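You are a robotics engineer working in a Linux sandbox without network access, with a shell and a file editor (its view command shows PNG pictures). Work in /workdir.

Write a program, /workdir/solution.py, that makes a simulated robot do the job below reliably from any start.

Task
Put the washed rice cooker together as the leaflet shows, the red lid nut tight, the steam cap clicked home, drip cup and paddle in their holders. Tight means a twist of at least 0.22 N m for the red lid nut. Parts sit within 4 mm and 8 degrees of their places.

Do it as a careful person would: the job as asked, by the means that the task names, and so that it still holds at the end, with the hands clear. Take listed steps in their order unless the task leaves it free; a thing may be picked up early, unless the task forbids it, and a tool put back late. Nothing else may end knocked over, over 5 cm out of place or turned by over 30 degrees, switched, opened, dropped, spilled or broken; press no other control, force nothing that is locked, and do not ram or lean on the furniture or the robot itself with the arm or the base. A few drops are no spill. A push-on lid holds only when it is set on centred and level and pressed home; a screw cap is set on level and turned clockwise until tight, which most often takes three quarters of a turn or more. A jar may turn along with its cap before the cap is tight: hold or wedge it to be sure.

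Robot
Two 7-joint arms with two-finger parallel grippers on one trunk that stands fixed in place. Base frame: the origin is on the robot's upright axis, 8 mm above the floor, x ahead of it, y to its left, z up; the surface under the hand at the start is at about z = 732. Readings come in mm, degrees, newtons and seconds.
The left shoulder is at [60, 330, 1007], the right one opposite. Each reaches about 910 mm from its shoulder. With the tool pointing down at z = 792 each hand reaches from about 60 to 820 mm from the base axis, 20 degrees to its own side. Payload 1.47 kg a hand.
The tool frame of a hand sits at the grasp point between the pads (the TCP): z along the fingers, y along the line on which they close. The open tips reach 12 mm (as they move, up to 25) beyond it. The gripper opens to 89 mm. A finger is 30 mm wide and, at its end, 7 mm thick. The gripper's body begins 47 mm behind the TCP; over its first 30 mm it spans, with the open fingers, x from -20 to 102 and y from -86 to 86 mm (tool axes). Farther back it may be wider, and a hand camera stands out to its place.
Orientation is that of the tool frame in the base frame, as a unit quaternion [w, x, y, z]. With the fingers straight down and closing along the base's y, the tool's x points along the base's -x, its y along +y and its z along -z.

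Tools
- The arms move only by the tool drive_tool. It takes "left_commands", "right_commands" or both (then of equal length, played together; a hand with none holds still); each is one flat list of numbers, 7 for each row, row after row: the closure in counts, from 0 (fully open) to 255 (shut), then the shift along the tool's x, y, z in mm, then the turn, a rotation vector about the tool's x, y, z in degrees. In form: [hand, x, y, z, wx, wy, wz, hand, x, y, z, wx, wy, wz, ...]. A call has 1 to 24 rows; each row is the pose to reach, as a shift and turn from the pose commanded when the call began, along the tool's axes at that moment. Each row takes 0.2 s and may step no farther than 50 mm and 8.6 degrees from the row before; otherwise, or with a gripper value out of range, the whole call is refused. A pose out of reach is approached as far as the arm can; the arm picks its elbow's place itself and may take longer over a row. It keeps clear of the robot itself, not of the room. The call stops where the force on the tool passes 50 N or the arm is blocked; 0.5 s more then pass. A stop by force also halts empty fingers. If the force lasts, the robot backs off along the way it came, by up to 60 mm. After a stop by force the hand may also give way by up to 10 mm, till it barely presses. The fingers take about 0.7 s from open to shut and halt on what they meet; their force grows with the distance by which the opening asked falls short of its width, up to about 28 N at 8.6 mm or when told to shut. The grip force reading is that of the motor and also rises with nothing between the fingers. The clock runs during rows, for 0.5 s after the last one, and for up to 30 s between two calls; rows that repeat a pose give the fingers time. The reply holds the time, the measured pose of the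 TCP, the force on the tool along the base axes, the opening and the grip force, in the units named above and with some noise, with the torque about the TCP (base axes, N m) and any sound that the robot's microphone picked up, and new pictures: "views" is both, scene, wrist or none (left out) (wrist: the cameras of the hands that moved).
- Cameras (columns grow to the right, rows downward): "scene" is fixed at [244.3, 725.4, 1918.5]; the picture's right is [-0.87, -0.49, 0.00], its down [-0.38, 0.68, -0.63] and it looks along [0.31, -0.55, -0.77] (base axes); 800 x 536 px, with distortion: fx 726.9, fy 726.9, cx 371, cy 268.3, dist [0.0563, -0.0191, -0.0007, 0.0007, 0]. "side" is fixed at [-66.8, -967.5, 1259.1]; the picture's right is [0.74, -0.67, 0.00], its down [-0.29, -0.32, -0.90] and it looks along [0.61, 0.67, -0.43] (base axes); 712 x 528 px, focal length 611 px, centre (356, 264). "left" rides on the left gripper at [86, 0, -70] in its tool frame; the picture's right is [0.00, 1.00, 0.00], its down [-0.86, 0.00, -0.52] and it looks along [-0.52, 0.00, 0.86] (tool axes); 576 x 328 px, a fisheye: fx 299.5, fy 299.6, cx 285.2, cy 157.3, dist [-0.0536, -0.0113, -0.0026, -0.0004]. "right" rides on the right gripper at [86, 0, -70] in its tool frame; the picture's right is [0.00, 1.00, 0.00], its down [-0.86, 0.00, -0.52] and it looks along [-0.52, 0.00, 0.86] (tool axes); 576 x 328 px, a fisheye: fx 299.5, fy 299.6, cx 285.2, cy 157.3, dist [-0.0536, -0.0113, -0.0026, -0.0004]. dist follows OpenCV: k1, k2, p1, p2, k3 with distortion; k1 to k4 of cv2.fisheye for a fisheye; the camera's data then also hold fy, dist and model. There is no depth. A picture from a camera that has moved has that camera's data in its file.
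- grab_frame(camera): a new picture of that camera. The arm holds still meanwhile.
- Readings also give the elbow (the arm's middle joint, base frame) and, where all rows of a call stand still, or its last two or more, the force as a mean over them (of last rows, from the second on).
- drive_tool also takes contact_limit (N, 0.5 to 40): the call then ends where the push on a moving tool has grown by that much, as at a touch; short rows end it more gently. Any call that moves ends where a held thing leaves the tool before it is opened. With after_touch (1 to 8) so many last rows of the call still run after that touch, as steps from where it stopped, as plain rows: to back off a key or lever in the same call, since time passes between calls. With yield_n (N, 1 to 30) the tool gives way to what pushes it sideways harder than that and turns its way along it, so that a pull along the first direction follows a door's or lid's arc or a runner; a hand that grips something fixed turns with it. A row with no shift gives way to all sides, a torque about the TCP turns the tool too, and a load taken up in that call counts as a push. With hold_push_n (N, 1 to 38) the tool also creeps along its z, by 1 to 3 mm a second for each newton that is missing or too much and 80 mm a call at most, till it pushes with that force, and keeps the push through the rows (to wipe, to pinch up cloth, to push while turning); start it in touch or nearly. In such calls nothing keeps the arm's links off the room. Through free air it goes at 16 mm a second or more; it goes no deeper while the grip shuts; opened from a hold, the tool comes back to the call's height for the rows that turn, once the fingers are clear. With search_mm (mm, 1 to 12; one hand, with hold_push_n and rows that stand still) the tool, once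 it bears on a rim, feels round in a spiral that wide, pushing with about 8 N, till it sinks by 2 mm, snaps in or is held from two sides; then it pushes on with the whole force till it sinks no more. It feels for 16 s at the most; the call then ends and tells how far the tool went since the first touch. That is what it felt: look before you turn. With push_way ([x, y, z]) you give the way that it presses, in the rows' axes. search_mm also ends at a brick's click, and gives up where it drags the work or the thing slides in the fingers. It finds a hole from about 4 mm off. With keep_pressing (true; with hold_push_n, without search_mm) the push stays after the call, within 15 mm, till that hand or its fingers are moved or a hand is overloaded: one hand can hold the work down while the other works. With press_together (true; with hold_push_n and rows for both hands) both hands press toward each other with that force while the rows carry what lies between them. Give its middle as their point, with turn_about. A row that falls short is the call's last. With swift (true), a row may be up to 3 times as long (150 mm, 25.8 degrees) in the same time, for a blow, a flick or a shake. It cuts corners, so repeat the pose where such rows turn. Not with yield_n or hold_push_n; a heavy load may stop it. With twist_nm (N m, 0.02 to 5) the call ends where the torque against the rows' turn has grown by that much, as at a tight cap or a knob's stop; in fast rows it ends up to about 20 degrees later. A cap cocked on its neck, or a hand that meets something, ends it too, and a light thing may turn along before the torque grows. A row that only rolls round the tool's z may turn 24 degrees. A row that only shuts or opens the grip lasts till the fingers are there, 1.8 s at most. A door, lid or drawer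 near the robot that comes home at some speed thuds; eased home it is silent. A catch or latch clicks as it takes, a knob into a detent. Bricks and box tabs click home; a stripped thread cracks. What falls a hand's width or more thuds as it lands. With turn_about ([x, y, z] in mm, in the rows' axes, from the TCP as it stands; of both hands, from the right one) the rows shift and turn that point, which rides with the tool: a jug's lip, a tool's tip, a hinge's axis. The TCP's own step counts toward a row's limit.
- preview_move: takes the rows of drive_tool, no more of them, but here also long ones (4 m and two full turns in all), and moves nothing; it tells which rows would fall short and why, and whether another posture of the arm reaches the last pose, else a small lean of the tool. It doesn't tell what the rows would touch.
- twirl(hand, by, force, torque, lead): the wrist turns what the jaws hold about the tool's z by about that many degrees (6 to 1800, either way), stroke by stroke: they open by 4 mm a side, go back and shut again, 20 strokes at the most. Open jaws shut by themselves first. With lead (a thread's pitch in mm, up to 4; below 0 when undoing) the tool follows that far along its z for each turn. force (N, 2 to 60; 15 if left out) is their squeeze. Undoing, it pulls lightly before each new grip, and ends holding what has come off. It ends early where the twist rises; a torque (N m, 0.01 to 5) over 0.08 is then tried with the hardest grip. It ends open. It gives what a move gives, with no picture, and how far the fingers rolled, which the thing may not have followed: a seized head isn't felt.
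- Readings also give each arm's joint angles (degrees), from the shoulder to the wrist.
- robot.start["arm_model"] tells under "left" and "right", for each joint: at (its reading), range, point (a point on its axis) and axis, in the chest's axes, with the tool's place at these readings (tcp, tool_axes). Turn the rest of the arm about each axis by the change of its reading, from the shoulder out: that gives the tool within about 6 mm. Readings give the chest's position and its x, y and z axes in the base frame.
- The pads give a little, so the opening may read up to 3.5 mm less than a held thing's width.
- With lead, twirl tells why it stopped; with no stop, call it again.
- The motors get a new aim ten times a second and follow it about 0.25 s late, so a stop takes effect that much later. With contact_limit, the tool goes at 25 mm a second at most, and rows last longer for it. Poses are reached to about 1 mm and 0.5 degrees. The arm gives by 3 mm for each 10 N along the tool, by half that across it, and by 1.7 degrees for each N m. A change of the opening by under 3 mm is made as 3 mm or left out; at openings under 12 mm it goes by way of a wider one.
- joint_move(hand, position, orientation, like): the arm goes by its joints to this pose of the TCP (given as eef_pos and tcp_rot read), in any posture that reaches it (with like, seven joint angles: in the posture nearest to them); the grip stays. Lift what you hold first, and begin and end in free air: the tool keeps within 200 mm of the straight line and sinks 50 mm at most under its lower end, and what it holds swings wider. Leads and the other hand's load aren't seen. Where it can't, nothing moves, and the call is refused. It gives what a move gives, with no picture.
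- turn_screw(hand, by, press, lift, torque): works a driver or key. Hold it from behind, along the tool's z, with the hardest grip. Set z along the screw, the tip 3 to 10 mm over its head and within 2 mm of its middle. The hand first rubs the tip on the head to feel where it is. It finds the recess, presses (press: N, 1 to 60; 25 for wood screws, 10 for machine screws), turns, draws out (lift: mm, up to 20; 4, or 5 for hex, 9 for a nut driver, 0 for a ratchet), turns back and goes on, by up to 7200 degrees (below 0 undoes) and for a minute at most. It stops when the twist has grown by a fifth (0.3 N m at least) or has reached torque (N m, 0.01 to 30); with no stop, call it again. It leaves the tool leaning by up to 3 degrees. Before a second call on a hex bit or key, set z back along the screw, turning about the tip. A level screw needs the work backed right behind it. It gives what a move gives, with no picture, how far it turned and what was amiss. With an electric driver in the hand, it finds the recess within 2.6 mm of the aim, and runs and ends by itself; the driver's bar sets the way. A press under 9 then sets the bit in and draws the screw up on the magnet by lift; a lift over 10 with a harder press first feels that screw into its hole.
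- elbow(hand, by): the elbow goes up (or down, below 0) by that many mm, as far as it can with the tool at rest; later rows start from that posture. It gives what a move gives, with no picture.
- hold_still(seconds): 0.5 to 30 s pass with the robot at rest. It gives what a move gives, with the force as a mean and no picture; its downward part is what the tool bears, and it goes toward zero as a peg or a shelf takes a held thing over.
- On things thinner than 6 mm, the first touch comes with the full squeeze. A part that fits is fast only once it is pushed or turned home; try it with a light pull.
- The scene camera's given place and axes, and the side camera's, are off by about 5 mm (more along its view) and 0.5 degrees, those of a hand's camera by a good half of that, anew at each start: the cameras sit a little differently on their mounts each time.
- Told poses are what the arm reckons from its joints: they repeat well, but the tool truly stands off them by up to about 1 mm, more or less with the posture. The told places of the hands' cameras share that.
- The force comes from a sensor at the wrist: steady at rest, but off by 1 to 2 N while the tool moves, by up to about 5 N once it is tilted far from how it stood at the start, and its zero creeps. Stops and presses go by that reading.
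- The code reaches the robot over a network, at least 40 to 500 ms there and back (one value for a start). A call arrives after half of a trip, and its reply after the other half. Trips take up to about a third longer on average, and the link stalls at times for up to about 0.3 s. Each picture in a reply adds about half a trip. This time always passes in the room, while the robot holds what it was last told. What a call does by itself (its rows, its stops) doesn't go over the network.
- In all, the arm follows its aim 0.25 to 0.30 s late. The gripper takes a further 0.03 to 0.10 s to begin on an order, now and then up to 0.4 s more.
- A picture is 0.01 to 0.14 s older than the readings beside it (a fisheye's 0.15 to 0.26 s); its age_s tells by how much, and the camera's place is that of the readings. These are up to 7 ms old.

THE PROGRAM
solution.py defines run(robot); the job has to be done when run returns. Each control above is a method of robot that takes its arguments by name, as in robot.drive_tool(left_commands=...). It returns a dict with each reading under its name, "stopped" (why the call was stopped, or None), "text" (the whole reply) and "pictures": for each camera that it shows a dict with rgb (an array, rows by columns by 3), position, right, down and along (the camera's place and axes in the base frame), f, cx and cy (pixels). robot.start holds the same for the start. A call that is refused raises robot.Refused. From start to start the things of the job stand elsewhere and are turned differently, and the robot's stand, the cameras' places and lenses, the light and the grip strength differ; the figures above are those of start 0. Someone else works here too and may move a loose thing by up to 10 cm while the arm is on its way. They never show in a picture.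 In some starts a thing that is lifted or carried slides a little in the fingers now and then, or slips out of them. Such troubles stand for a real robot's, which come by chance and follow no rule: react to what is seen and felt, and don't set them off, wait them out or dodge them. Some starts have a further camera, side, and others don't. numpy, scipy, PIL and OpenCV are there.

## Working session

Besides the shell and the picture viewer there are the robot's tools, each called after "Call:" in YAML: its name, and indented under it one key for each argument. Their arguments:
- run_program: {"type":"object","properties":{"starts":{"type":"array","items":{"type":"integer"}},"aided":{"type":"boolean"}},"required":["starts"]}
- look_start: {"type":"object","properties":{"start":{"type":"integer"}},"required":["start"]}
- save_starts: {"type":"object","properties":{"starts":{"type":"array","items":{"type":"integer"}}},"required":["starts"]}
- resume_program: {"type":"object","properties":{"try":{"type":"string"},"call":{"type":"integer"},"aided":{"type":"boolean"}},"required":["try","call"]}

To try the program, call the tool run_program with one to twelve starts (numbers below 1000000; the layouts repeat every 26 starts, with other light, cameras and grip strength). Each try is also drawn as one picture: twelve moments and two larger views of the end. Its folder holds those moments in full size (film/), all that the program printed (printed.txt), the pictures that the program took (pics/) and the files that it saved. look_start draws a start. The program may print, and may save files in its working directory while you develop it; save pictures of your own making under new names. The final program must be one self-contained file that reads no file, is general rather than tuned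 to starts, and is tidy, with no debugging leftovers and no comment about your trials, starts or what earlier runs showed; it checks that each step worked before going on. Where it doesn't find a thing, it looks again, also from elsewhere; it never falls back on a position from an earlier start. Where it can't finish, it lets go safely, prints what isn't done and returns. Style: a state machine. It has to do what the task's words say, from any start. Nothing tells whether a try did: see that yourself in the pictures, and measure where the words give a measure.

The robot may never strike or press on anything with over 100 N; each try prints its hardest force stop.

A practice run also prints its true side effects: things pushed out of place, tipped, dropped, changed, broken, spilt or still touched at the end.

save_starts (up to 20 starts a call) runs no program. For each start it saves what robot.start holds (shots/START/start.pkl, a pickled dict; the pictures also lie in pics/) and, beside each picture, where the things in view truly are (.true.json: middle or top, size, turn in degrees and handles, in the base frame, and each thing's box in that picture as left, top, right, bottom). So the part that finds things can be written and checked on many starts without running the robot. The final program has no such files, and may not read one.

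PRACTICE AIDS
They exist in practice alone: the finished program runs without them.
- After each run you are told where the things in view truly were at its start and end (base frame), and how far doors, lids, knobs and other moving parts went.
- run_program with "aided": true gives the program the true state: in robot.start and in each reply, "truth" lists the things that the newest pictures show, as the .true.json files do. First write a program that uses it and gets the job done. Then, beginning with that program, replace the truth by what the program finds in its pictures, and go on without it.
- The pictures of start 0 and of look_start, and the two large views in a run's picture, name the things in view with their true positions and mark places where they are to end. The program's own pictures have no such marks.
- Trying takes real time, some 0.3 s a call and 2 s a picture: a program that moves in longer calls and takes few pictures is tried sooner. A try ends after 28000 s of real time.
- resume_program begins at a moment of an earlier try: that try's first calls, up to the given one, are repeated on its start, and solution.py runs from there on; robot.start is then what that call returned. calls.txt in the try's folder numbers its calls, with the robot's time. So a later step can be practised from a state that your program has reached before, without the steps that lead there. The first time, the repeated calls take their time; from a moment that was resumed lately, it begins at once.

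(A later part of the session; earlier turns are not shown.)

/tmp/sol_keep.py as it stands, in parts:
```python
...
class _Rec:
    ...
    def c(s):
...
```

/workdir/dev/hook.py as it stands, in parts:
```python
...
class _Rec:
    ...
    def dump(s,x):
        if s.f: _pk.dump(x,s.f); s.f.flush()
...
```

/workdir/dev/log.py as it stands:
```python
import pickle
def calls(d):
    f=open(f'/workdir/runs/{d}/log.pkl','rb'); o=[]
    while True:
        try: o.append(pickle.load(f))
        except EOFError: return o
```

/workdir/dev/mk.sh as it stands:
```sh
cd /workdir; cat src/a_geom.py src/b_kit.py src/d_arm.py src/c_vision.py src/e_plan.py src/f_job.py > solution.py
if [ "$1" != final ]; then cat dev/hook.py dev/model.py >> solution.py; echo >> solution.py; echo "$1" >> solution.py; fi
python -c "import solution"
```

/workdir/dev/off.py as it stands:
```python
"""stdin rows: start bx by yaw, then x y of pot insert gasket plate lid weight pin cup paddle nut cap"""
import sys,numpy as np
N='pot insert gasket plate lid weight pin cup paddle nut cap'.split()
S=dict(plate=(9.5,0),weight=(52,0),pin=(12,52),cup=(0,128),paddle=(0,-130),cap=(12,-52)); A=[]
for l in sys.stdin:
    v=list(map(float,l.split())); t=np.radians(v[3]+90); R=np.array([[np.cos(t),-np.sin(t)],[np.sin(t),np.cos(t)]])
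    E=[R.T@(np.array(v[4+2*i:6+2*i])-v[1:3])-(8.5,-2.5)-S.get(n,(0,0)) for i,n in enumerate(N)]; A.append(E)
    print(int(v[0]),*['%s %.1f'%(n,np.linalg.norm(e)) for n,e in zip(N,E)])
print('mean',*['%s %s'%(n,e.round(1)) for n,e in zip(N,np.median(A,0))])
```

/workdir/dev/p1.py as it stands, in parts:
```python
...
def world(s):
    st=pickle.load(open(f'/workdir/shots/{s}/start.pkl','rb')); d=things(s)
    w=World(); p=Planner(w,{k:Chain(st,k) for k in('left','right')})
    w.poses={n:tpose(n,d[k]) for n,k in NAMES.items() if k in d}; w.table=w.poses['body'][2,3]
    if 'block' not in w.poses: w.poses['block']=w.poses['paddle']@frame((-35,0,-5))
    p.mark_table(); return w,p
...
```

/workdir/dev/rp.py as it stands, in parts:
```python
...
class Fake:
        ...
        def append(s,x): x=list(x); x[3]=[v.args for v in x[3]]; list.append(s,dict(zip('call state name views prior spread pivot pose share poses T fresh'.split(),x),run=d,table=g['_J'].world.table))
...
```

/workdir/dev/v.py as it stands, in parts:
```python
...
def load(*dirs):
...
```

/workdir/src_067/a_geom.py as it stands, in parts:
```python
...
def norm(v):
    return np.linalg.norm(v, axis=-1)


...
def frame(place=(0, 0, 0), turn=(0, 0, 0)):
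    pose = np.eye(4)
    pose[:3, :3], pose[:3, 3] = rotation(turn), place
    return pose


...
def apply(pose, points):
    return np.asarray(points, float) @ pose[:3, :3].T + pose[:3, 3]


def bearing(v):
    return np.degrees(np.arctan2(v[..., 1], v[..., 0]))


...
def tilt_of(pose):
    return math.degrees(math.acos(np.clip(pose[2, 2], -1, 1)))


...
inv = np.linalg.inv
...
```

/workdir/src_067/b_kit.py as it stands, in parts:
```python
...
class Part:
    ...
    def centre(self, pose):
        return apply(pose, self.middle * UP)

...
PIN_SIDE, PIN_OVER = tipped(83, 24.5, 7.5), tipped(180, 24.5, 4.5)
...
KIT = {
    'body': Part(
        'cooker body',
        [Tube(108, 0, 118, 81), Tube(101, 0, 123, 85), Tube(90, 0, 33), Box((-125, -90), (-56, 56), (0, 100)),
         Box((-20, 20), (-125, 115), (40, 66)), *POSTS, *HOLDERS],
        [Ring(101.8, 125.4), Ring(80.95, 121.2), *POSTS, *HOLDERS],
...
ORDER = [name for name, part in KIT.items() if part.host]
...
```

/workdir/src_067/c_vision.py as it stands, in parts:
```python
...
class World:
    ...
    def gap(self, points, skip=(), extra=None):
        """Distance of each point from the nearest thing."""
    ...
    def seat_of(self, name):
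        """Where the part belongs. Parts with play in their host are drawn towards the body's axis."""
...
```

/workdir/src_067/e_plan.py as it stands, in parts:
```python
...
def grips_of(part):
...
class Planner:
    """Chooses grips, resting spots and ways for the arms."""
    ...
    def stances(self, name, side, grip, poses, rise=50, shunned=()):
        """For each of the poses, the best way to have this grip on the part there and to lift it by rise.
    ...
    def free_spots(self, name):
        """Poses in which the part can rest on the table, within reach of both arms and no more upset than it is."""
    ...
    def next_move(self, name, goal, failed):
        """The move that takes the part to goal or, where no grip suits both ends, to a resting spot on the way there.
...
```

```bash
cd /workdir/dev; python off.py <<E
182 669 -189 -95 679 -191 679 -192 679 -191 687 -192 677 -191 730 -196 695 -140 689 -64 665 -321 678 -190 684 -244
183 704 -98 -90 712 -99 712 -100 711 -99 721 -100 711 -101 763 -101 724 -49 713 28 713 -231 711 -100 722 -153
184 662 -161 -97 673 -164 672 -164 672 -165 681 -166 672 -164 724 -171 691 -114 687 -37 654 -296 672 -164 676 -217
185 674 -238 -98 685 -241 684 -240 685 -241 694 -243 685 -241 736 -248 704 -191 700 -114 665 -371 684 -242 690 -295
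188 644 -76 -88 654 -76 653 -77 654 -77 663 -77 653 -78 706 -77 665 -26 649 50 656 -209 654 -78 666 -130
189 645 -172 -94 655 -173 655 -174 654 -174 663 -175 654 -175 706 -179 670 -125 663 -47 645 -305 654 -175 662 -228
190 674 -180 -99 683 -185 684 -184 682 -184 692 -185 682 -183 734 -191 702 -134 701 -58 661 -314 682 -183 686 -236
191 655 2 -81 665 0 665 1 665 1 674 3 665 2 716 10 669 56 644 127 684 -127 665 2 684 -48
E
python - <<E
import cv2,glob,numpy as np
rows=[]
for s in (186,187):
    F=sorted(glob.glob('/workdir/runs/067_start%d/pics/*.png'%s)); T=[]
    for f in (F[-6],F[-2],F[-1]) if s==187 else (F[12],F[-2],F[-1]):
        im=cv2.imread(f); cv2.putText(im,'%d %s'%(s,f.split('/')[-1]),(5,15),0,.5,(255,0,255)); T.append(im)
    rows.append(np.hstack(T))
cv2.imwrite('a.png',np.vstack(rows))
E
ls -t *.py | head -20; grep -l next_move *.py; cat base.py lay.py
```

```text
182 pot 2.1 insert 1.8 gasket 2.1 plate 1.1 lid 1.3 weight 1.2 pin 1.9 cup 0.9 paddle 1.2 nut 2.4 cap 1.3
183 pot 1.6 insert 0.7 gasket 2.1 plate 1.1 lid 1.6 weight 1.6 pin 0.7 cup 0.7 paddle 0.7 nut 1.6 cap 2.5
184 pot 2.9 insert 1.9 gasket 1.9 plate 1.5 lid 1.9 weight 2.3 pin 2.6 cup 1.4 paddle 2.5 nut 1.9 cap 0.7
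185 pot 3.0 insert 2.5 gasket 3.0 plate 2.5 lid 3.0 weight 2.6 pin 2.9 cup 0.9 paddle 1.2 nut 2.0 cap 3.3
188 pot 2.6 insert 1.3 gasket 1.9 plate 1.3 lid 0.5 weight 1.6 pin 2.2 cup 0.9 paddle 1.4 nut 1.4 cap 0.5
189 pot 2.7 insert 2.0 gasket 1.3 plate 0.8 lid 0.7 weight 0.9 pin 1.5 cup 0.9 paddle 0.8 nut 0.7 cap 0.4
190 pot 1.6 insert 2.0 gasket 0.2 plate 0.7 lid 0.8 weight 1.1 pin 0.3 cup 1.2 paddle 1.9 nut 0.8 cap 1.1
191 pot 1.5 insert 1.2 gasket 1.2 plate 1.1 lid 1.7 weight 1.3 pin 2.4 cup 0.4 paddle 0.6 nut 1.7 cap 0.7
mean pot [1.5 1.2] insert [1.6 0.6] gasket [1.3 1.1] plate [0.7 0.5] lid [0.6 0.8] weight [0.9 0.5] pin [1.5 0.5] cup [0.5 0.5] paddle [-0.  -0.5] nut [1.  0.6] cap [0.2 0.4]
w2.py
w1.py
e_.py
t_.py
jm.py
when3.py
when2.py
peek.py
when.py
off.py
rib.py
hook.py
up.py
p9.py
fa.py
cupf.py
cupe.py
cupd.py
cupc.py
p8.py
ft2.py
p1.py
p3.py
p6.py
p7.py
t_.py
x0.py
x7.py
import math
import numpy as np
import cv2
from scipy.spatial.transform import Rotation as Rot
from scipy.optimize import least_squares

def rx(a): return Rot.from_euler('x', a, degrees=True).as_matrix()
def ry(a): return Rot.from_euler('y', a, degrees=True).as_matrix()
def rz(a): return Rot.from_euler('z', a, degrees=True).as_matrix()
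def vec(*a): return np.array(a, float)
def unit(v): return np.asarray(v, float) / np.linalg.norm(v)
def q2m(q): return Rot.from_quat([q[1], q[2], q[3], q[0]]).as_matrix()
def m2q(R):
    x, y, z, w = Rot.from_matrix(R).as_quat()
    return [float(w), float(x), float(y), float(z)]
def rotvec(R): return Rot.from_matrix(R).as_rotvec(degrees=True)
def rotmat(v): return Rot.from_rotvec(v, degrees=True).as_matrix()
DOWN = np.diag([-1., 1., -1.])
UP = vec(0, 0, 1)
def tool(yaw=0, lean=0, roll=0):
    """lean: fingers tip toward the heading yaw; roll about the fingers"""
    return rz(yaw) @ ry(-lean) @ rz(roll) @ DOWN

class Cam:
    def __init__(s, d):
        s.p = np.array(d['position'], float)
        R = np.array([d['right'], d['down'], d['along']], float).T
        u, _, vt = np.linalg.svd(R); s.R = u @ vt
        s.f = vec(d['f'], d.get('fy', d['f'])); s.c = vec(d['cx'], d['cy'])
        s.model = d.get('model'); s.dist = np.array(d['dist'], float) if d.get('dist') is not None else np.zeros(5)
        s.rgb = d.get('rgb')
    def project(s, P):
        Q = (np.asarray(P, float) - s.p) @ s.R
        if s.model == 'fisheye':
            r = np.hypot(Q[..., 0], Q[..., 1]) + 1e-12
            t = np.arctan2(r, Q[..., 2]); t2 = t * t; k = s.dist
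            td = t * (1 + t2 * (k[0] + t2 * (k[1] + t2 * (k[2] + t2 * k[3]))))
            return Q[..., :2] * (td / r)[..., None] * s.f + s.c
        x = Q[..., 0] / Q[..., 2]; y = Q[..., 1] / Q[..., 2]; r2 = x * x + y * y
        k1, k2, p1, p2, k3 = s.dist
        g = 1 + r2 * (k1 + r2 * (k2 + r2 * k3))
        return np.stack([x * g + 2 * p1 * x * y + p2 * (r2 + 2 * x * x), y * g + p1 * (r2 + 2 * y * y) + 2 * p2 * x * y], -1) * s.f + s.c
    def rays(s, uv):
        uv = np.asarray(uv, float); m = (uv - s.c) / s.f
        if s.model == 'fisheye':
            td = np.hypot(m[..., 0], m[..., 1]) + 1e-12; t = td.copy(); k = s.dist
            for _ in range(12):
                t2 = t * t; t = td / (1 + t2 * (k[0] + t2 * (k[1] + t2 * (k[2] + t2 * k[3]))))
            d = np.concatenate([m * (np.sin(t) / td)[..., None], np.cos(t)[..., None]], -1)
        else:
            n = cv2.undistortPoints(m.reshape(-1, 1, 2), np.eye(3), s.dist).reshape(m.shape)
            d = np.concatenate([n, np.ones_like(n[..., :1])], -1); d /= np.linalg.norm(d, axis=-1, keepdims=True)
        return d @ s.R.T
    def at_z(s, uv, z):
        d = s.rays(uv); return s.p + d * ((z - s.p[2]) / d[..., 2])[..., None]

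def triangulate(cams, uvs):
    A = np.zeros((3, 3)); b = np.zeros(3)
    for c, uv in zip(cams, uvs):
        d = c.rays(uv); M = np.eye(3) - np.outer(d, d); A += M; b += M @ c.p
    return np.linalg.solve(A, b)

class Kin:
    def __init__(s, start, side):
        m = start['arm_model'][side]
        C = np.array(start['chest axes'], float).T; c = np.array(start['chest position'], float)
        s.q0 = np.array(m['at'], float); s.lim = np.array(m['range'], float)
        s.pt = np.array(m['point']) @ C.T + c; s.ax = np.array(m['axis']) @ C.T
        s.ax /= np.linalg.norm(s.ax, axis=1, keepdims=True)
        s.tcp = C @ np.array(m['tcp']) + c; s.R0 = C @ np.array(m['tool_axes']).T
        s.K = np.array([[[0, -a[2], a[1]], [a[2], 0, -a[0]], [-a[1], a[0], 0]] for a in s.ax]); s.K2 = s.K @ s.K
    def fk(s, q):
        R = np.eye(3); t = np.zeros(3); pts = []; axs = []
        for i, a in enumerate(np.radians(q - s.q0)):
            pts.append(R @ s.pt[i] + t); axs.append(R @ s.ax[i])
            Ri = np.eye(3) + math.sin(a) * s.K[i] + (1 - math.cos(a)) * s.K2[i]
            t = t + R @ (s.pt[i] - Ri @ s.pt[i]); R = R @ Ri
        return R @ s.tcp + t, R @ s.R0, np.array(pts), np.array(axs)
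    def ik(s, p, R, q, n=60):
        q = np.array(q, float)
        for _ in range(n):
            pp, RR, pts, axs = s.fk(q)
            e = np.r_[p - pp, 200 * np.radians(rotvec(R @ RR.T))]
            if np.linalg.norm(e) < .05: break
            J = np.r_[np.cross(axs, pp - pts).T, 200 * axs.T]
            dq = np.degrees(J.T @ np.linalg.solve(J @ J.T + 25 * np.eye(6), e))
            dq *= min(1, 12 / np.abs(dq).max())
            q = np.clip(q + dq, s.lim[:, 0], s.lim[:, 1])
        return q, np.linalg.norm(e)
import json,glob,pickle,numpy as np
NAMES={'body':'rice cooker body','pot':'inner pot','insert':'steaming insert','gasket':'grey sealing gasket','plate':'steel pressure plate','lid':'cream lid shell','nut':'red lid nut','cap':'black steam cap','pin':'red float pin','weight':'pressure weight','paddle':'rice paddle','cup':'drip cup','block':'draining block'}
def things(s):
    d={}
    for f in glob.glob(f'/workdir/shots/{s}/pics/*.true.json'):
        for t in json.load(open(f))['things']: d[t['name']]=t
    return d
if __name__=='__main__':
    np.set_printoptions(precision=1,suppress=True,linewidth=200)
    st=pickle.load(open('shots/0/start.pkl','rb'))
    for k in('left','right'):
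        m=st['arm_model'][k]; print(k,m['range']); print(m['at'],m['point'],m['axis'])
    print(sorted(things(0)))
    for s in sorted(int(x.split('/')[1]) for x in glob.glob('shots/*')):
        d=things(s); o=[]
        for n in ('body','pot','insert','plate','lid','cup','nut','weight','paddle'):
            if NAMES[n] in d:
                c=np.array(d[NAMES[n]]['centre'][:2])+(n=='body')*np.array([8.5,-2.5]); o.append('%s %d/%d'%(n,np.linalg.norm(c-[60,330]),np.linalg.norm(c-[60,-330])))
        print(s,s%26,' '.join(o))
```

View /workdir/dev/a.png

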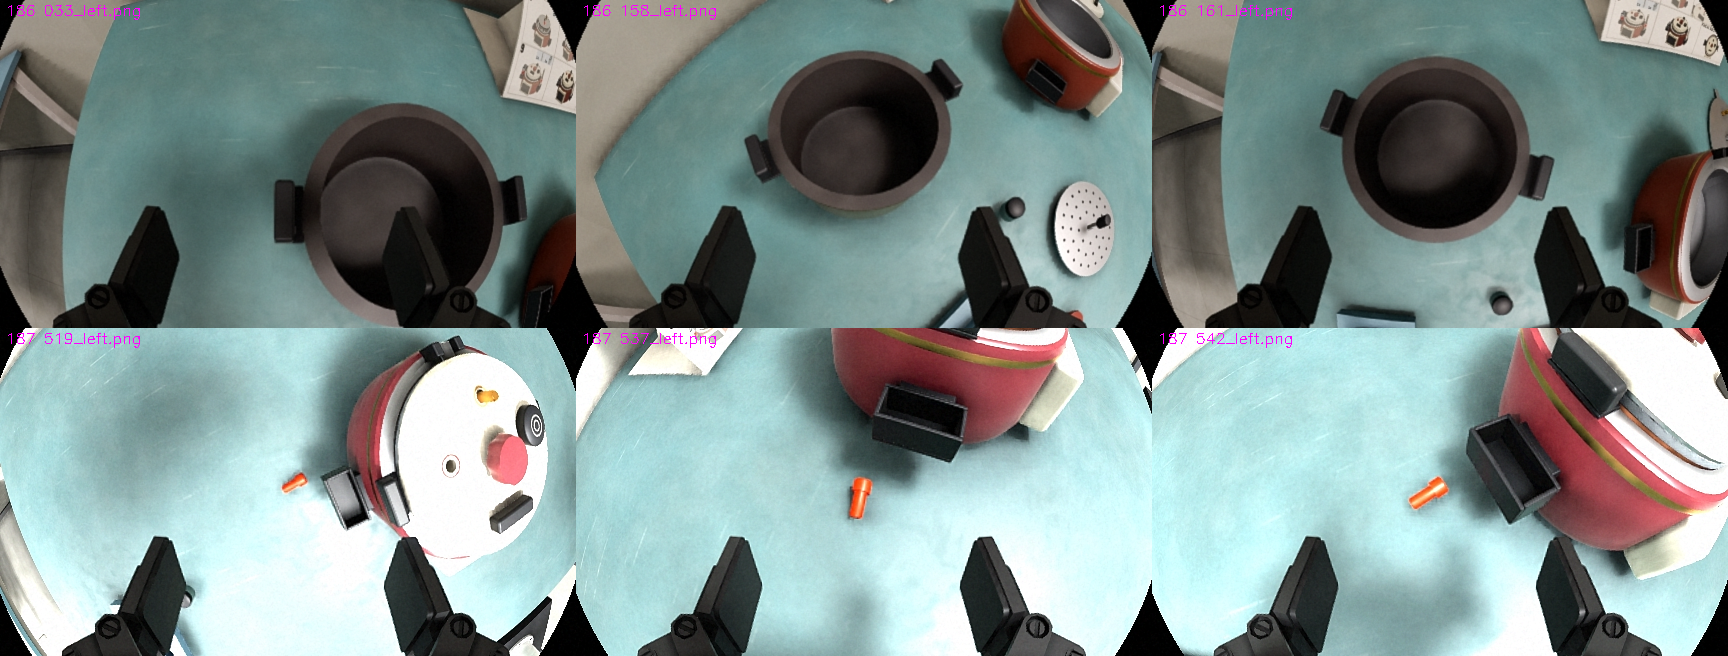

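```bash
cd /workdir/dev; cat p7.py; echo ------; cat p1.py | head -40; nproc; sed -n 1,192p ../solution.py
```

```text
"""share of fallen poses with a plan: python p7.py seed count parts"""
from p1 import *
for n in sys.argv[3:]:
  for ri,rest in enumerate(KIT[n].rests or [frame()]):
    rng=np.random.default_rng(int(sys.argv[1])); o=[]; t=time.time(); N=int(sys.argv[2])
    for k in range(N):
        s=rng.integers(26); w,p=world(s); a=w.poses[n][:3,3].copy()
        for m in ORDER[:ORDER.index(n)]: w.poses[m]=w.seat_of(m)
        goal=w.seat_of(n)
        while True:
            q=a+(goal[:3,3]-a)*rng.random()+rng.normal(0,110,3); q[2]=w.table
            w.poses[n]=frame(q,(0,0,rng.uniform(0,360)))@rest
            g=w.gap(apply(w.poses[n],KIT[n].hull),(n,)).min()
            if g>2 and 380<q[0]<1000: break
        try: m=p.next_move(n,goal,[])
        except Trouble: o.append('[%d g%.0f %.0f,%.0f r%.0f]'%(s,g,q[0],q[1],min(norm((q-c.shoulder)[:2]) for c in p.chains.values())))
    print(n,ri,'t%.0f'%tilt_of(rest),'%d/%d'%(len(o),N),*o[:7],'%.0fs'%(time.time()-t),flush=True)
------
from v import *
exec(open('/workdir/src/e_plan.py').read())
def world(s):
    st=pickle.load(open(f'/workdir/shots/{s}/start.pkl','rb')); d=things(s)
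    w=World(); p=Planner(w,{k:Chain(st,k) for k in('left','right')})
    w.poses={n:tpose(n,d[k]) for n,k in NAMES.items() if k in d}; w.table=w.poses['body'][2,3]
    if 'block' not in w.poses: w.poses['block']=w.poses['paddle']@frame((-35,0,-5))
    p.mark_table(); return w,p
if __name__=='__main__':
  for s in range(int(sys.argv[1]),int(sys.argv[2])):
    w,p=world(s); o=[]; t=time.time()
    for n in ORDER:
        goal=w.seat_of(n)
        if n in sys.argv[3:] or len(sys.argv)==3:
          o.append(n+':')
          for k in range(3):
            try: m=p.next_move(n,goal,[])
            except Trouble: o[-1]+='--'; break
            o[-1]+=f'{m.side[0]}{(180-tilt_of(m.grip.pose))*np.sign(m.grip.pose[2,0]+1e-6):.0f}'+(f'w{m.grip.hold.width:.0f}h{bearing(m.grip.pose[:3,1])+90:.0f}' if n=='cup' else '')+f'/{m.cost:.0f}'+'!'*int(min(m.pick.joints[5],m.put.joints[5])<10); w.poses[n]=m.put.pose
            if m.kind=='seat': break
            o[-1]+='>'
        w.poses[n]=goal
    print(s,*o,'%.1f'%(time.time()-t))
2
"""Puts the washed rice cooker together, part by part, in the order of its leaflet.

Lengths are in mm, angles in degrees, forces in N. A pose is a 4 x 4 matrix in the base frame.
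"""
import copy
import itertools
import math
from dataclasses import dataclass, field

import cv2
import numpy as np
from scipy.spatial.transform import Rotation


# ---------------------------------------------------------------- geometry

def vec(*values):
    return np.array(values, float)


UP = vec(0, 0, 1)


def norm(v):
    return np.linalg.norm(v, axis=-1)


def unit(v):
    return v / (norm(v)[..., None] + 1e-12)


def rotation(turn):
    return Rotation.from_rotvec(turn, degrees=True).as_matrix()


def turn_of(matrix):
    return Rotation.from_matrix(matrix[..., :3, :3]).as_rotvec(degrees=True)


def frame(place=(0, 0, 0), turn=(0, 0, 0)):
    pose = np.eye(4)
    pose[:3, :3], pose[:3, 3] = rotation(turn), place
    return pose


def spin(angle):
    return frame(turn=(0, 0, angle))


def shifted(pose, shift):
    moved = pose.copy()
    moved[..., :3, 3] += shift
    return moved


def apply(pose, points):
    return np.asarray(points, float) @ pose[:3, :3].T + pose[:3, 3]


def bearing(v):
    return np.degrees(np.arctan2(v[..., 1], v[..., 0]))


def wrap(angle):
    return (angle + 180) % 360 - 180


def tilt_of(pose):
    return math.degrees(math.acos(np.clip(pose[2, 2], -1, 1)))


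def tool(heading, lean):
    """Fingers down and tipped by lean towards heading, which is the camera's side."""
    return spin(heading) @ frame(turn=(0, -lean, 0)) @ frame(turn=(180, 0, 0))


inv = np.linalg.inv


class Trouble(Exception):
    """A step did not work out."""


# ---------------------------------------------------------------- shapes
# edges(eye) gives rows of a point and its tangent on the lines that a camera at eye can see.

@dataclass
class Ring:
    """Where one of the rings (radius, z) below it stands out farther in the picture, that one takes its place."""
    radius: float
    z: float
    at: tuple = (0, 0)
    below: tuple = ()

    def edges(self, eye=None):
        a = np.linspace(0, 2 * math.pi, 12 + int(self.radius / 2), endpoint=False)
        out, along = np.c_[np.cos(a), np.sin(a), 0 * a], np.c_[-np.sin(a), np.cos(a), 0 * a]
        points = vec(*self.at, self.z) + self.radius * out
        for radius, z in self.below if eye is not None else ():
            lower = vec(*self.at, z) + radius * out
            beyond = ((lower - points) * np.cross(along, eye - points)).sum(1) > 0
            points[beyond] = lower[beyond]
        return np.c_[points, along]


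@dataclass
class Line:
    corners: list

    def edges(self, eye=None):
        corners, rows = np.array(self.corners, float), []
        for a, b in zip(corners, corners[1:]):
            length = norm(b - a)
            trim = min(3 / length, .25)
            rows += [[*(a + t * (b - a)), *unit(b - a)] for t in np.linspace(trim, 1 - trim, 3 + int(length / 12))]
        return np.array(rows)


@dataclass
class Tube:
    outer: float
    low: float
    high: float
    inner: float = -1e3
    at: tuple = (0, 0)

    def distance(self, p):
        r = np.hypot(p[..., 0] - self.at[0], p[..., 1] - self.at[1])
        return outside(np.maximum(r - self.outer, self.inner - r),
                       np.maximum(p[..., 2] - self.high, self.low - p[..., 2]))

    def outline(self):
        return [row[:3] for z in (self.low, self.high) for row in Ring(self.outer, z, self.at).edges()[::2]]

    def edges(self, eye):
        towards = eye[:2] - self.at
        if norm(towards) < self.outer + .12 * abs(eye[2] - self.high):
            return np.zeros((0, 6))
        side = math.degrees(math.acos(self.outer / norm(towards)))
        return np.vstack([Line(apply(frame((*self.at, 0), (0, 0, bearing(towards) + angle)),
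                                     [(self.outer, 0, self.low), (self.outer, 0, self.high)])).edges()
                          for angle in (side, -side)])


@dataclass
class Box:
    x: tuple
    y: tuple
    z: tuple
    bevel: float = 0
    draft: float = 0
    ways: tuple = (0, 1, 2)

    def distance(self, p):
        return outside(*(np.maximum(p[..., i] - high, low - p[..., i])
                         for i, (low, high) in enumerate((self.x, self.y, self.z))))

    def outline(self):
        return list(itertools.product(*(np.linspace(low, high, 2 + int((high - low) / 45))
                                        for low, high in (self.x, self.y, self.z))))

    def edges(self, eye):
        spans = np.array([self.x, self.y, self.z], float)
        middle, half, axes = spans.mean(1), np.ptp(spans, axis=1) / 2 - self.bevel, np.eye(3)
        rows = [np.zeros((0, 6))]
        for i, a, b in itertools.product(self.ways, (-1, 1), (-1, 1)):
            faces = np.array([a * axes[i - 1], b * axes[i - 2]])
            point = middle + faces.sum(0) * half
            if np.prod(faces @ (eye - point)) < 0:
                out = unit(np.cross(axes[i], eye - point))
                point += self.bevel * out * np.sign(out @ faces.sum(0))
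                ends = np.array([point - axes[i] * half, point + axes[i] * half])
                ends[:, :2] -= np.sign(ends - middle)[:, :2] * self.draft * (self.z[1] - ends[:, 2:])
                rows.append(Line(ends).edges())
        return np.vstack(rows)


def outside(*gaps):
    gaps = np.stack(gaps)
    return np.sqrt((np.maximum(gaps, 0) ** 2).sum(0)) + np.minimum(gaps.max(0), 0)


# ---------------------------------------------------------------- the kit
# Each thing is described standing upright, with its foot at z = 0 and x pointing away from the user.

ROUND = tuple(range(0, 360, 15))
TWOFOLD = (0, 180)
ASKEW = 8
WARMER, REDDER = vec(7, -7, 0), vec(1.8, -1.8, 0)
LIGHTER, DARKER, PALER = vec(1.5, 1.5, 1.5), vec(1.5, -2.4, -.4), vec(7, -6, 1)
```

```bash
cd /workdir/dev; cat v.py | head -20; cat > p10.py <<'E'
"""python p10.py new N parts | old parts : fallen poses without a plan"""
from p1 import *
import os
def case(s,n,pose):
    w,p=world(s)
    for m in ORDER[:ORDER.index(n)]: w.poses[m]=w.seat_of(m)
    w.poses[n]=pose; return w,p,w.seat_of(n)
def fails(s,n,pose):
    w,p,goal=case(s,n,pose)
    try: p.next_move(n,goal,[]); return None
    except Trouble:
        g=w.gap(apply(pose,KIT[n].hull),(n,)).min(); c=KIT[n].centre(pose); b=apply(inv(w.poses['body']),c)
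        near=min((m for m in w.poses if m!=n),key=lambda m:w.gap(c[None],[k for k in w.poses if k!=m]).min())
        return '[%d t%.0f g%.0f %s b%.0f/%.0f r%.0f]'%(s,tilt_of(pose),g,near,norm(b[:2]),bearing(b),min(norm((c-k.shoulder)[:2]) for k in p.chains.values()))
if __name__=='__main__':
  if sys.argv[1]=='new':
    N=int(sys.argv[2])
    for n in sys.argv[3:]:
        rng=np.random.default_rng(5); F=[]; o=[]; t=time.time()
        R=KIT[n].rests or [frame()]
        W={'pin':[0,.95,.05],'cup':[.1,.7,.15,.05],'nut':[.4,.2,.4],'cap':[0,.5,.05,.45],'weight':[.25,.55,.2]}.get(n,[1])
        for k in range(N):
            s=rng.integers(26); w,p=world(s); a=w.poses[n].copy()
            w,p,goal=case(s,n,a); rest=R[rng.choice(len(R),p=W)]
            while True:
                q=a[:3,3]+(goal-a)[:3,3]*max(rng.uniform(-.7,1),0)+rng.normal(0,70 if KIT[n].rests else 35,3); q[2]=w.table
                pose=frame(q,(0,0,rng.uniform(0,360) if KIT[n].rests else bearing(a[:3,0])+rng.normal(0,30)))@rest; w.poses[n]=pose
                if w.gap(apply(pose,KIT[n].hull),(n,)).min()>2 and 380<q[0]<1000: break
            f=fails(s,n,pose)
            if f: F.append((s,pose)); o.append(f)
        pickle.dump((N,F),open('cache/fail_%s.pkl'%n,'wb')); print(n,'%d/%d'%(len(o),N),*o[:9],'%.0fs'%(time.time()-t),flush=True)
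  else:
    for n in sys.argv[2:]:
        N,F=pickle.load(open('cache/fail_%s.pkl'%n,'rb')); t=time.time(); o=[f for f in (fails(s,n,q) for s,q in F) if f]
        print(n,'%d (was %d)/%d'%(len(o),len(F),N),*o[:9],'%.1fs each'%((time.time()-t)/max(len(F),1)),flush=True)
E
export OMP_NUM_THREADS=1 OPENBLAS_NUM_THREADS=1; (python p10.py new 120 pot insert gasket plate lid pin paddle > o1.txt &  python p10.py new 100 cup nut cap weight > o2.txt; wait); cat o1.txt o2.txt
```

```text
import sys,time,pickle,glob,os; sys.path.insert(0,'/workdir/dev')
exec(''.join(open('/workdir/src/'+f).read() for f in('a_geom.py','b_kit.py','d_arm.py','c_vision.py')))
from lay import things,NAMES
np.set_printoptions(precision=2,suppress=True,linewidth=200)
SHORT={v:k for k,v in NAMES.items()}
OFF={'body':(8.5,-2.5,0),'plate':(-9.5,0,0)}
def tpose(n,t): return frame((*t['centre'][:2],t['foot_top_z'][0]),(0,0,t['yaw']+90))@frame(OFF.get(n,(0,0,0)))
def hand_of(r,side):
    w,x,y,z=r[side+'_tcp_rot']; return frame(r[side+'_eef_pos'],Rotation.from_quat([x,y,z,w]).as_rotvec(degrees=True))
def raw(f):
    r=pickle.load(open(f,'rb')); side=list(r['pictures'])[0]
    if 'hand' not in r: r['hand']=hand_of(r,side); r['width']=r[side+'_width']
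    r['side']=side; r['pic']=r['pictures'][side]; r['name']=f.split('/')[-2][1:3]+'_'+f.split('start')[-1].replace('/',':')[:-4]; return r
def load(*dirs):
    R=[raw(f) for d in dirs for f in sorted(glob.glob(f'/workdir/runs/{d}/*.pkl'))]; M={}; V=[]
    for side in('left','right'):
        P=[(r['pic'],r['hand']) for r in R if r['side']==side and r['width']>88.5]
        if P: M[side],sh=camera_mount(P[::max(1,len(P)//8)])
    for r in R:
        v=View(r['pic'],r['hand'],r['width'],M[r['side']]); v.rgb=r['pic']['rgb']; v.name=r['name']; v.r=r
Still running in the background as job /tmp/bash_jobs.1000/e8e905db6e27 (pid 19502).
```

```bash
cd /workdir/dev; sleep 400; cat o1.txt o2.txt; sed -n '/^class World/,/def seat_of/p' ../solution.py
```

```text
pot 17/120 [4 t0 g55 body b337/74 r823] [18 t0 g45 nut b362/64 r832] [19 t0 g18 body b234/61 r875] [14 t0 g132 body b328/21 r916] [18 t0 g16 nut b317/68 r797] [7 t0 g140 body b391/47 r913] [8 t0 g126 body b414/58 r914] [23 t0 g150 body b353/44 r867] [23 t0 g150 body b392/40 r910] 188s
insert 0/120 9s
gasket 0/120 13s
plate 0/120 80s
lid 0/120 10s
pin 3/120 [10 t83 g4 weight b397/95 r615] [1 t83 g10 block b481/87 r682] [6 t83 g9 body b124/50 r738] 428s
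paddle 1/120 [2 t88 g39 body b181/44 r803] 230s
cup 15/100 [0 t90 g15 body b153/-39 r728] [15 t90 g150 body b479/-57 r906] [23 t90 g79 body b218/-22 r868] [15 t90 g93 body b225/-26 r851] [17 t90 g150 body b484/-54 r896] [6 t0 g41 body b170/15 r813] [23 t90 g150 body b576/-69 r906] [25 t90 g38 body b166/-15 r798] [13 t0 g150 body b501/-63 r905] 624s
nut 3/100 [25 t180 g31 body b159/31 r815] [20 t180 g20 body b147/56 r785] [18 t0 g27 body b155/37 r765] 349s
cap 5/100 [15 t180 g4 block b464/76 r659] [24 t48 g12 body b146/88 r722] [17 t48 g12 body b146/89 r633] [3 t180 g5 block b460/93 r675] [4 t48 g8 body b132/82 r696] 550s
class World:
    """Where the table and the things are believed to be."""

    def __init__(self):
        self.table = TABLE_ABOUT
        self.poses = {}

    def gap(self, points, skip=(), extra=None):
        """Distance of each point from the nearest thing."""
        gap = np.full(points.shape[:-1], 150.0)
        for name, pose in {**self.poses, **(extra or {})}.items():
            near = norm(points - pose[:3, 3]) < 260
            if name not in skip and near.any():
                local = apply(inv(pose), points[near])
                gap[near] = np.min([gap[near]] + [solid.distance(local) for solid in KIT[name].solids], 0)
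        return gap

    def edges(self, name, pose, views):
        """For each view, those of the thing's marks that nothing hides."""
        return [self.visible(name, pose, view.pose[:3, 3]) for view in views]

    def shown(self, name, pose, views):
        """For each view, those of the thing's marks that are in its picture."""
        return [lines[view.lookup(view.clear, view.project(apply(pose, lines[:, :3]))) > 0]
                for view, lines in zip(views, self.edges(name, pose, views))]

    def certainty(self, name, views, pose, share):
        """How sure a fit is: its hits count as far as the pictures' edges also run the way of the marks."""
        return math.sqrt(1.2 * share * max(agreement(views, self.shown(name, pose, views), pose[None])[0], 0))

    def visible(self, name, pose, eye):
        marks = [*KIT[name].marks, *KIT[name].underside * (tilt_of(pose) > 30)]
        lines = np.vstack([mark.edges(apply(inv(pose), eye)) for mark in marks])
        return lines[self.in_sight(apply(pose, lines[:, :3]), eye, extra={name: pose})]

    def in_sight(self, points, eye, skip=(), extra=None):
        rays = points[..., None, :] + unit(eye - points)[..., None, :] * np.linspace(2.5, 6, 70).cumsum()[:, None]
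        return self.gap(rays, skip, extra).min(-1) > -.3

    def track(self, name, views, prior, spread, pivot=frame()):
        """Fits a thing that is expected near prior; a fit farther off wins only where it is clearly better."""
        edges = self.edges(name, prior, views)
        near, share = fit(views, edges, prior, spread, prior, pivot)
        loosest = np.argsort(spread[:3])[1:]
        guess = sweep(views, edges, prior, grid(*(i in loosest and (3 * spread[i], .7) for i in range(6))), pivot)
        far, better = fit(views, self.edges(name, guess, views), guess, spread, prior, pivot)
        return (far, better) if better > share + .08 else (near, share)

    def hunt(self, name, views, guesses, spread, pivot, reach):
        """The best fit of a thing that may be up to reach pixels off any of the guesses."""
        reaches = np.geomspace(reach, 2, 5).round()
        rough = [(*fit(views, self.edges(name, guess, views), guess, spread, guess, pivot, reaches), guess)
                 for guess in guesses]
        return best_fit(fit(views, self.edges(name, pose, views), pose, spread, guess, pivot)
                        for pose, _, guess in sorted(rough, key=lambda found: -found[1])[:6])

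    def follow(self, name, riders, views):
        """Finds a thing in the views again if it was shoved aside, and moves its riders along with it."""
        old = self.poses[name]
        views = [view for view in views if view.shows(KIT[name].centre(old))]
        if len(views) > 1 and self.track(name, views, old, ON_TABLE)[1] < .45:
            edges = [lines[::1 + len(lines) // 50] for lines in self.edges(name, old, views[:1])]
            guess = sweep(views[:1], edges, old, grid((105, 3), (105, 3), 0, 0, 0, (44, 4)))
            pose, share = self.hunt(name, views, varied(guess, grid(0, 0, 0, 0, 0, (40, 8))), SEARCHED, frame(), 8)
            if share > .6:
                self.move([name, *riders], pose @ inv(old))

    def move(self, names, change):
        self.poses.update({name: change @ self.poses[name] for name in names})

    def let_fall(self, name):
        """Takes a lost part to be over whatever is under its last place, as high as it could stick up."""
        part, place = KIT[name], self.poses[name][:2, 3]
        for height in range(250, 0, -10):
            self.poses[name] = frame((*place, self.table + height)) @ part.attitudes()[0]
            if self.leeway(apply(self.poses[name], part.hull), name).min() < part.radius / 2:
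                break

    def places(self, around=(680, -70), reach=(350, 750), height=0):
        return vec(*around[:2], self.table + height) + grid((reach[0], 7), (reach[1], 7), 0)

    def uncovered(self, view, name, plain=(), margin=0):
        """The view without the pixels that show known things, but for this one and the flat tops of the plain ones."""
        mask, rest = np.ones_like(view.clear), copy.copy(view)
        for other in KIT:
            if other != name and other in self.poses and view.faces(self.poses[other][:3, 3]):
                for i, solid in enumerate(KIT[other].solids):
                    view.blot(mask, apply(self.poses[other], solid.outline()), int(other in plain and i < 2))
        rest.clear = view.clear * cv2.erode(mask, np.ones((2 * margin + 1,) * 2))
        return rest

    def likeness(self, name, views, centres, on_table, spokes):
        """For each centre, how well the colours along the spokes round it suit the thing."""
        total, seen, blobs = np.zeros(len(centres)), np.zeros(len(centres)), KIT[name].blobs
        for view in views:
            near = view.overlooks(centres, .68 if on_table else .45)
            for blob in blobs:
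                inner, outer = (view.project(centres[near, None] + r * spokes) for r in (blob.inner, blob.outer))
                clear, image = view.lookup(view.clear, inner) * view.lookup(view.clear, outer), view.log @ blob.colour
                excess = np.clip(view.lookup(image, inner) - view.lookup(image, outer), -.5 * on_table, 1)
                total[near] += (clear * excess * (view.lookup(view.bare, outer) if on_table else 1)).sum(1)
                seen[near] += clear.sum(1)
        return total / np.maximum(seen, (10 if on_table else 20) * len(blobs))

    def candidates(self, name, views, centres, on_table, lean=frame()):
        """The few centres, clear of the other things, at which the colours best suit the thing at this lean."""
        spokes, found = apply(lean, Ring(1, 0).edges()[:, :3]), []
        scores = self.likeness(name, views, centres, on_table, spokes)
        for _ in range(40):
            if scores.max(initial=0) < .27 or len(found) == 5:
                break
            centre, score = centres[scores.argmax()], scores.max()
            scores[norm(centres - centre) < 25] = 0
            low = vec(*centre[:2], min(centre[2], self.table + 20)) if on_table else centre
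            if self.gap(low + .8 * KIT[name].blobs[0].inner * spokes, (name,)).min() > 0:
                found.append((centre, score))
        return found

    def find(self, name, views, places, leeway=1):
        """The pose in which the thing stands upright at one of the places, and how sure that is."""
        part, fits = KIT[name], [(None, 0)]
        middle, spread = frame(part.middle * UP), (9, 9, leeway, 0, 0, 9)
        circular = isinstance(part.marks[0], Ring)
        outline = part.marks[0].edges() if circular else World().visible(name, frame(), 1e4 * UP)
        span = (min(.6 * (part.blobs[0].outer - part.blobs[0].inner), 27.5), 2.5)
        changes = grid(span, span, leeway > 4 and (leeway, 4), 0, 0, not circular and (180, 6))
        bare = [self.uncovered(view, name) for view in views]
        for centre, score in self.candidates(name, bare, places + part.middle * UP, True):
            if math.sqrt(score) < best_fit(fits)[1]:
                break
            near = [view for view in views if view.overlooks(centre)]
            pose = sweep(near, [outline] * len(near), frame(centre) @ inv(middle), changes)
            pose, _ = fit(near, [outline] * len(near), pose, spread)
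            guesses = [self.aligned(name, near, pose)] if circular else [pose, pose @ spin(90)]
            pose, share = self.hunt(name, near, guesses, spread, middle, 4)
            fits.append((pose, share * math.sqrt(score)))
        return best_fit(fits)

    def aligned(self, name, views, pose):
        """A thing with a round outline at pose, turned about its axis so that its other marks fit as well."""
        part = KIT[name]
        if part.turns == ROUND or not isinstance(part.marks[0], Ring):
            return pose
        marks = np.vstack([mark.edges(1e4 * UP) for mark in part.marks[1:]])
        return sweep(views, [marks] * len(views), pose, grid(0, 0, 0, 0, 0, (180, 1)))

    def find_fallen(self, name, views, around, reach):
        """The pose of a part that lies near around in any way, and how sure that is."""
        part = KIT[name]
        step = 7 + part.blobs[0].inner / 20
        centres = vec(*around[:2], self.table + 108) + grid((reach, step), (reach, step), (102, step))
        centres = centres[self.leeway(centres, name) < part.radius]
        if part.rests:
            pose, merit = self.find_tumbled(name, views, centres)
            if name == 'cup' and merit > 0 and abs(pose[2, 1]) > .9:
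                above = [view for view in views if view.shows(part.centre(pose))]
                pose = max(pose @ CUP_TURNS, key=lambda turned: self.flare(above, turned))
            return pose, merit
        fits = [self.find(name, views, self.places(around, (reach, reach)))]
        for leans in ([frame()], STEEP):
            if best_fit(fits)[1] < .7:
                pose, merit = self.find_propped(name, views, centres, step, leans)
                fits.append((pose, merit - .1))
                centres = centres[self.gap(centres, (name,)) < part.radius / 2]
        return best_fit(fits)

    def leeway(self, points, name):
        """Distance of each point from the table or the nearest thing but this one."""
        return np.minimum(self.gap(points, (name,)), points[..., 2] - self.table)

    def unsettled(self, name, pose):
        """How far a part at pose would float above what is under it, or sink into it."""
        return abs(self.leeway(apply(pose, KIT[name].hull), name).min())

    def find_tumbled(self, name, views, centres):
        """The pose of a small part near one of the centres, by its silhouettes and edges, and how sure that is."""
        part, fits = KIT[name], [(None, 0)]
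        views = [self.uncovered(view, name, FLAT_TOPS * (name != 'cup'), 3) for view in views]  # all three are pale
        for centre, _ in self.candidates(name, views, centres, False):
            near = [view for view in views if view.shows(centre) and self.in_sight(centre, view.pose[:3, 3], (name,))]
            patches = [Patch(view, part, centre) for view in near]
            rough = [climb(patches, shifted(pose, centre - part.centre(pose)), (3, 3, 3, 0, 0, 0))
                     for pose in part.attitudes() * (len(near) > 1)]
            for pose, _ in sorted(rough, key=lambda found: -found[1])[:10]:
                for steps, doubt in (((1.5, 1.5, 1.5, 0, 0, 6), 0), ((1.5, 1.5, 1.5, 6, 6, 6), .07)):
                    pose, _ = climb(patches, pose, steps)
                    edges = self.edges(name, pose, near)
                    pose, _ = fit(near, edges, pose, 2 * vec(*steps), pivot=part.level(pose), reaches=(5, 4, 3, 2, 2))
                    merit = math.sqrt(resemblance(patches, pose) * max(agreement(near, edges, pose[None])[0], 0) * 1.6)
                    fits.append((pose, merit - doubt - np.clip(.015 * (self.unsettled(name, pose) - 2), 0, .15)))
        return best_fit(fits)

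    def fills(self, name, views, pose):
        """Whether a part's silhouettes at pose have its colours."""
        part = KIT[name]
        return resemblance([Patch(self.uncovered(view, name, FLAT_TOPS, 3), part, part.centre(pose))
                            for view in views], pose) > .42

    def is_cocked(self, name, views, pose, share):
        """Whether a wide part with this share of hits fits clearly better when it is allowed to tilt."""
        tilted, better = fit(views, self.edges(name, pose, views), pose, COCKED, pivot=KIT[name].level(pose))
        return tilt_of(tilted) > 1.4 and better > share + .1

    def flare(self, views, pose):
        """How far the outline of a cup that lies flat widens towards the end that is its mouth at pose."""
        total = 0
        for view in views:
            for side in np.split(STRAIGHT_CUP.edges(apply(inv(pose), view.pose[:3, 3])), 2):
                (pixels,), (normals,) = view.trace(pose[None], side)
                outward = np.sign(normals[0] @ (pixels[0] - view.project(KIT['cup'].centre(pose))))
                offsets = outward * view.snap(pixels, normals, 4)
                total += np.median(np.nan_to_num(offsets[::-1] - offsets)[:len(side) // 3])
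        return total

    def find_propped(self, name, views, centres, step, leans):
        """The pose of a large round part that lies on or against others at about one of the leans, and its merit."""
        part, fits = KIT[name], [(None, 0)]
        middle, span = frame(part.middle * UP), (1.6 * step, .4 * step)
        attitudes = [spin(turn) @ tipped(tilt, part.middle, 0) for tilt in (-35, -10, 22) for turn in range(0, 360, 24)]
        rough = [(shifted(lean, centre), score) for lean in leans
                 for centre, score in self.candidates(name, views, centres, False, lean)]
        over_seat = part.centre(self.seat_of(name)) + step * UP
        hunch = [(frame(over_seat), 1)] if sum(bool(view.shows(over_seat)) for view in views) > 1 else []
        for about, score in sorted(rough, key=lambda found: -found[1])[:3] + hunch:
            near, guesses = [view for view in views if view.overlooks(about[:3, 3], .45)], []
            edges = [part.marks[0].edges()] * len(near)
            for pose in about @ attitudes:
                pose = sweep(near, edges, pose, grid(span, span, span, 0, 0, 0))
                guesses.append(fit(near, edges, pose, PROPPED, pivot=middle, reaches=(8, 5, 3, 2)))
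            guesses.sort(key=lambda found: -found[1])
            pose, share = self.hunt(name, near, [self.aligned(name, near, pose) for pose, _ in guesses[:8]],
                                    PROPPED, middle, 4)
            if self.unsettled(name, pose) < 9 and self.gap(apply(pose, [part.hull.mean(0)]), (name,))[0] > 0:
                details = [lines[abs(norm(lines[:, :2]) - part.marks[0].radius) > 3]
                           for lines in self.shown(name, pose, near)]  # the outlines of these parts are much alike
                _, detail = fit(near, details, pose, np.zeros(6), reaches=(2,))
                fits.append((pose, math.sqrt(share * detail * min(1, 2 * score))))
        return best_fit(fits)

    def find_block(self, views):
        """The block hardly stands out from the table, so it is found from the red pin in it."""
        home = KIT['pin'].on_block
        pin, _ = self.find('pin', views, self.places(height=home[2, 3]))
        if pin is None:
            return None, 0
        near = [view for view in views if view.overlooks(pin[:3, 3])]
        outline = [KIT['block'].marks[0].edges()] * len(near)
        pose = sweep(near, outline, pin @ inv(home), grid((2, 2), (2, 2), 0, 0, 0, (180, 2)), home)
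        return fit(near, outline, pose, (9, 9, 1, 0, 0, 9))

    def set_block(self, pose, names):
        self.poses['block'] = pose
        self.poses.update({name: pose @ KIT[name].on_block for name in names})

    def take_stock(self, views):
        """Looks for the things that are not known yet; the first of them also gives the table's height."""
        for name in SEARCH_ORDER:
            if name not in self.poses:
                pose, merit = self.find_block(views) if name == 'block' else \
                    self.find(name, views, self.places(), leeway=3 if self.poses else 24)
                if merit > SURE:
                    self.poses[name] = pose
                    self.table = np.median([self.poses[known][2, 3] for known in SEARCH_ORDER if known in self.poses])
                    if name == 'block':
                        self.set_block(pose, ON_BLOCK)
        for name in self.poses.keys() & SEARCH_ORDER:
            self.poses[name][2, 3] = self.table

    def seat_of(self, name):
```

```bash
cd /workdir/dev; cat o2.txt | tail -1; cat > t_.py <<'E'
from p10 import *
for yaw in (-123,-123+180,-123+90,-123-90):
    pose=frame((712,8,0),(0,0,yaw))@frame((9.5,0,0))@PIN_SIDE
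    w,p,goal=case(5,'pin',pose); pose[2,3]+=w.table
    n=0
    for side,grip in itertools.product(p.chains,grips_of(KIT['pin'])):
        k,=p.stances('pin',side,grip,[pose])
        if np.isfinite(k.cost): n+=1; h=k.pose@grip.pose; n<6 and print('  ',side,'head %.0f lean %.0f cost %.1f'%(bearing(h[:3,0]),180-tilt_of(h),k.cost+grip.cost))
    print(yaw,n,len(p.free_spots('pin')),fails(5,'pin',pose))
E
python t_.py; cat rp.py | head -30; cat ../runs/067_start187/pics/542_left.json
```

```text
cap 5/100 [15 t180 g4 block b464/76 r659] [24 t48 g12 body b146/88 r722] [17 t48 g12 body b146/89 r633] [3 t180 g5 block b460/93 r675] [4 t48 g8 body b132/82 r696] 550s
   left head -93 lean 38 cost 12.3
   left head -93 lean 52 cost 13.3
   left head -93 lean 65 cost 14.6
   left head -63 lean 25 cost 14.3
   left head -63 lean 38 cost 14.0
-123 9 95 None
   left head -93 lean 25 cost 14.0
   left head -93 lean 38 cost 12.4
   left head -93 lean 52 cost 13.3
   left head -93 lean 65 cost 14.7
   left head -63 lean 15 cost 14.8
57 15 95 None
   left head -93 lean 38 cost 14.5
   left head -93 lean 52 cost 15.4
   left head -93 lean 65 cost 16.8
   left head -63 lean 25 cost 11.7
   left head -63 lean 38 cost 11.9
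-33 10 95 None
   left head -93 lean 38 cost 14.2
   left head -93 lean 52 cost 15.2
   left head -93 lean 65 cost 16.5
   left head -63 lean 25 cost 11.1
   left head -63 lean 38 cost 12.0
-213 9 95 None
"""offline replay of a run with its own solution.py; gives the tracks made"""
import sys,io,contextlib,pickle,numpy as np,cv2
sys.path.insert(0,'/workdir/dev')
from log import calls
class Refused(Exception): pass
class Fake:
    Refused=Refused
    def __init__(s,C): s.C=C; s.i=0; s.start=C[0][2]
    def __getattr__(s,k):
        def f(**kw):
            s.i+=1; kk,_,r=s.C[s.i]
            if kk!=k: raise RuntimeError('diverged at %d'%s.i)
            if isinstance(r,str): raise Refused(r)
            return r
        return f
def replay(d):
    import types; m=types.ModuleType('sol'); sys.modules['sol']=m; g=m.__dict__
    exec(open(f'/workdir/runs/{d}/solution.py').read(),g); g['_KEEP']=True
    V=g['View']; oi=V.__init__
    def init(s,picture,hand,opening,mount): oi(s,picture,hand,opening,mount); s.args=(picture,hand,opening,mount)
    V.__init__=init
    class L(list):
        def append(s,x): x=list(x); x[3]=[v.args for v in x[3]]; list.append(s,dict(zip('call state name views prior spread pivot pose share poses T fresh'.split(),x),run=d,table=g['_J'].world.table))
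    g['_LOG']=L(); out=io.StringIO()
    with contextlib.redirect_stdout(out): g['run'](Fake(calls(d)),False)
    if 'diverged' in out.getvalue(): print(d,'diverged')
    return list(g['_LOG'])
def tracks(*pats):
    import os,glob; o=[]
    for d in sorted(x.split('/')[-1] for p in pats for x in glob.glob(f'/workdir/runs/{p}*')):
{"position": [631.2, 43.0, 969.0], "right": [-0.45, -0.893, 0.0043], "down": [-0.8169, 0.4096, -0.4061], "along": [0.3609, -0.1863, -0.9138], "f": 299.5, "cx": 285.2, "cy": 157.3, "fy": 299.6, "dist": [-0.0536, -0.0113, -0.0026, -0.0004], "model": "fisheye", "age_s": 0.193}
```

```bash
cd /workdir; cat > dev/w3.py <<'E'
_nm=Planner.next_move
def _next(s,name,goal,failed):
    try: return _nm(s,name,goal,failed)
    except Trouble:
        _pk.dump(dict(poses=s.world.poses,table=s.world.table,area=s.area,name=name),open('nogrip_%d.pkl'%_R.n,'wb')); print('NOGRIP',name,s.world.poses[name][:3].tolist(),s.world.table); raise
Planner.next_move=_next
E
bash dev/mk.sh "$(cat dev/w3.py)
ATTEMPTS=4; _ONLY=ORDER[:8]"
```

```text
(no output)
```

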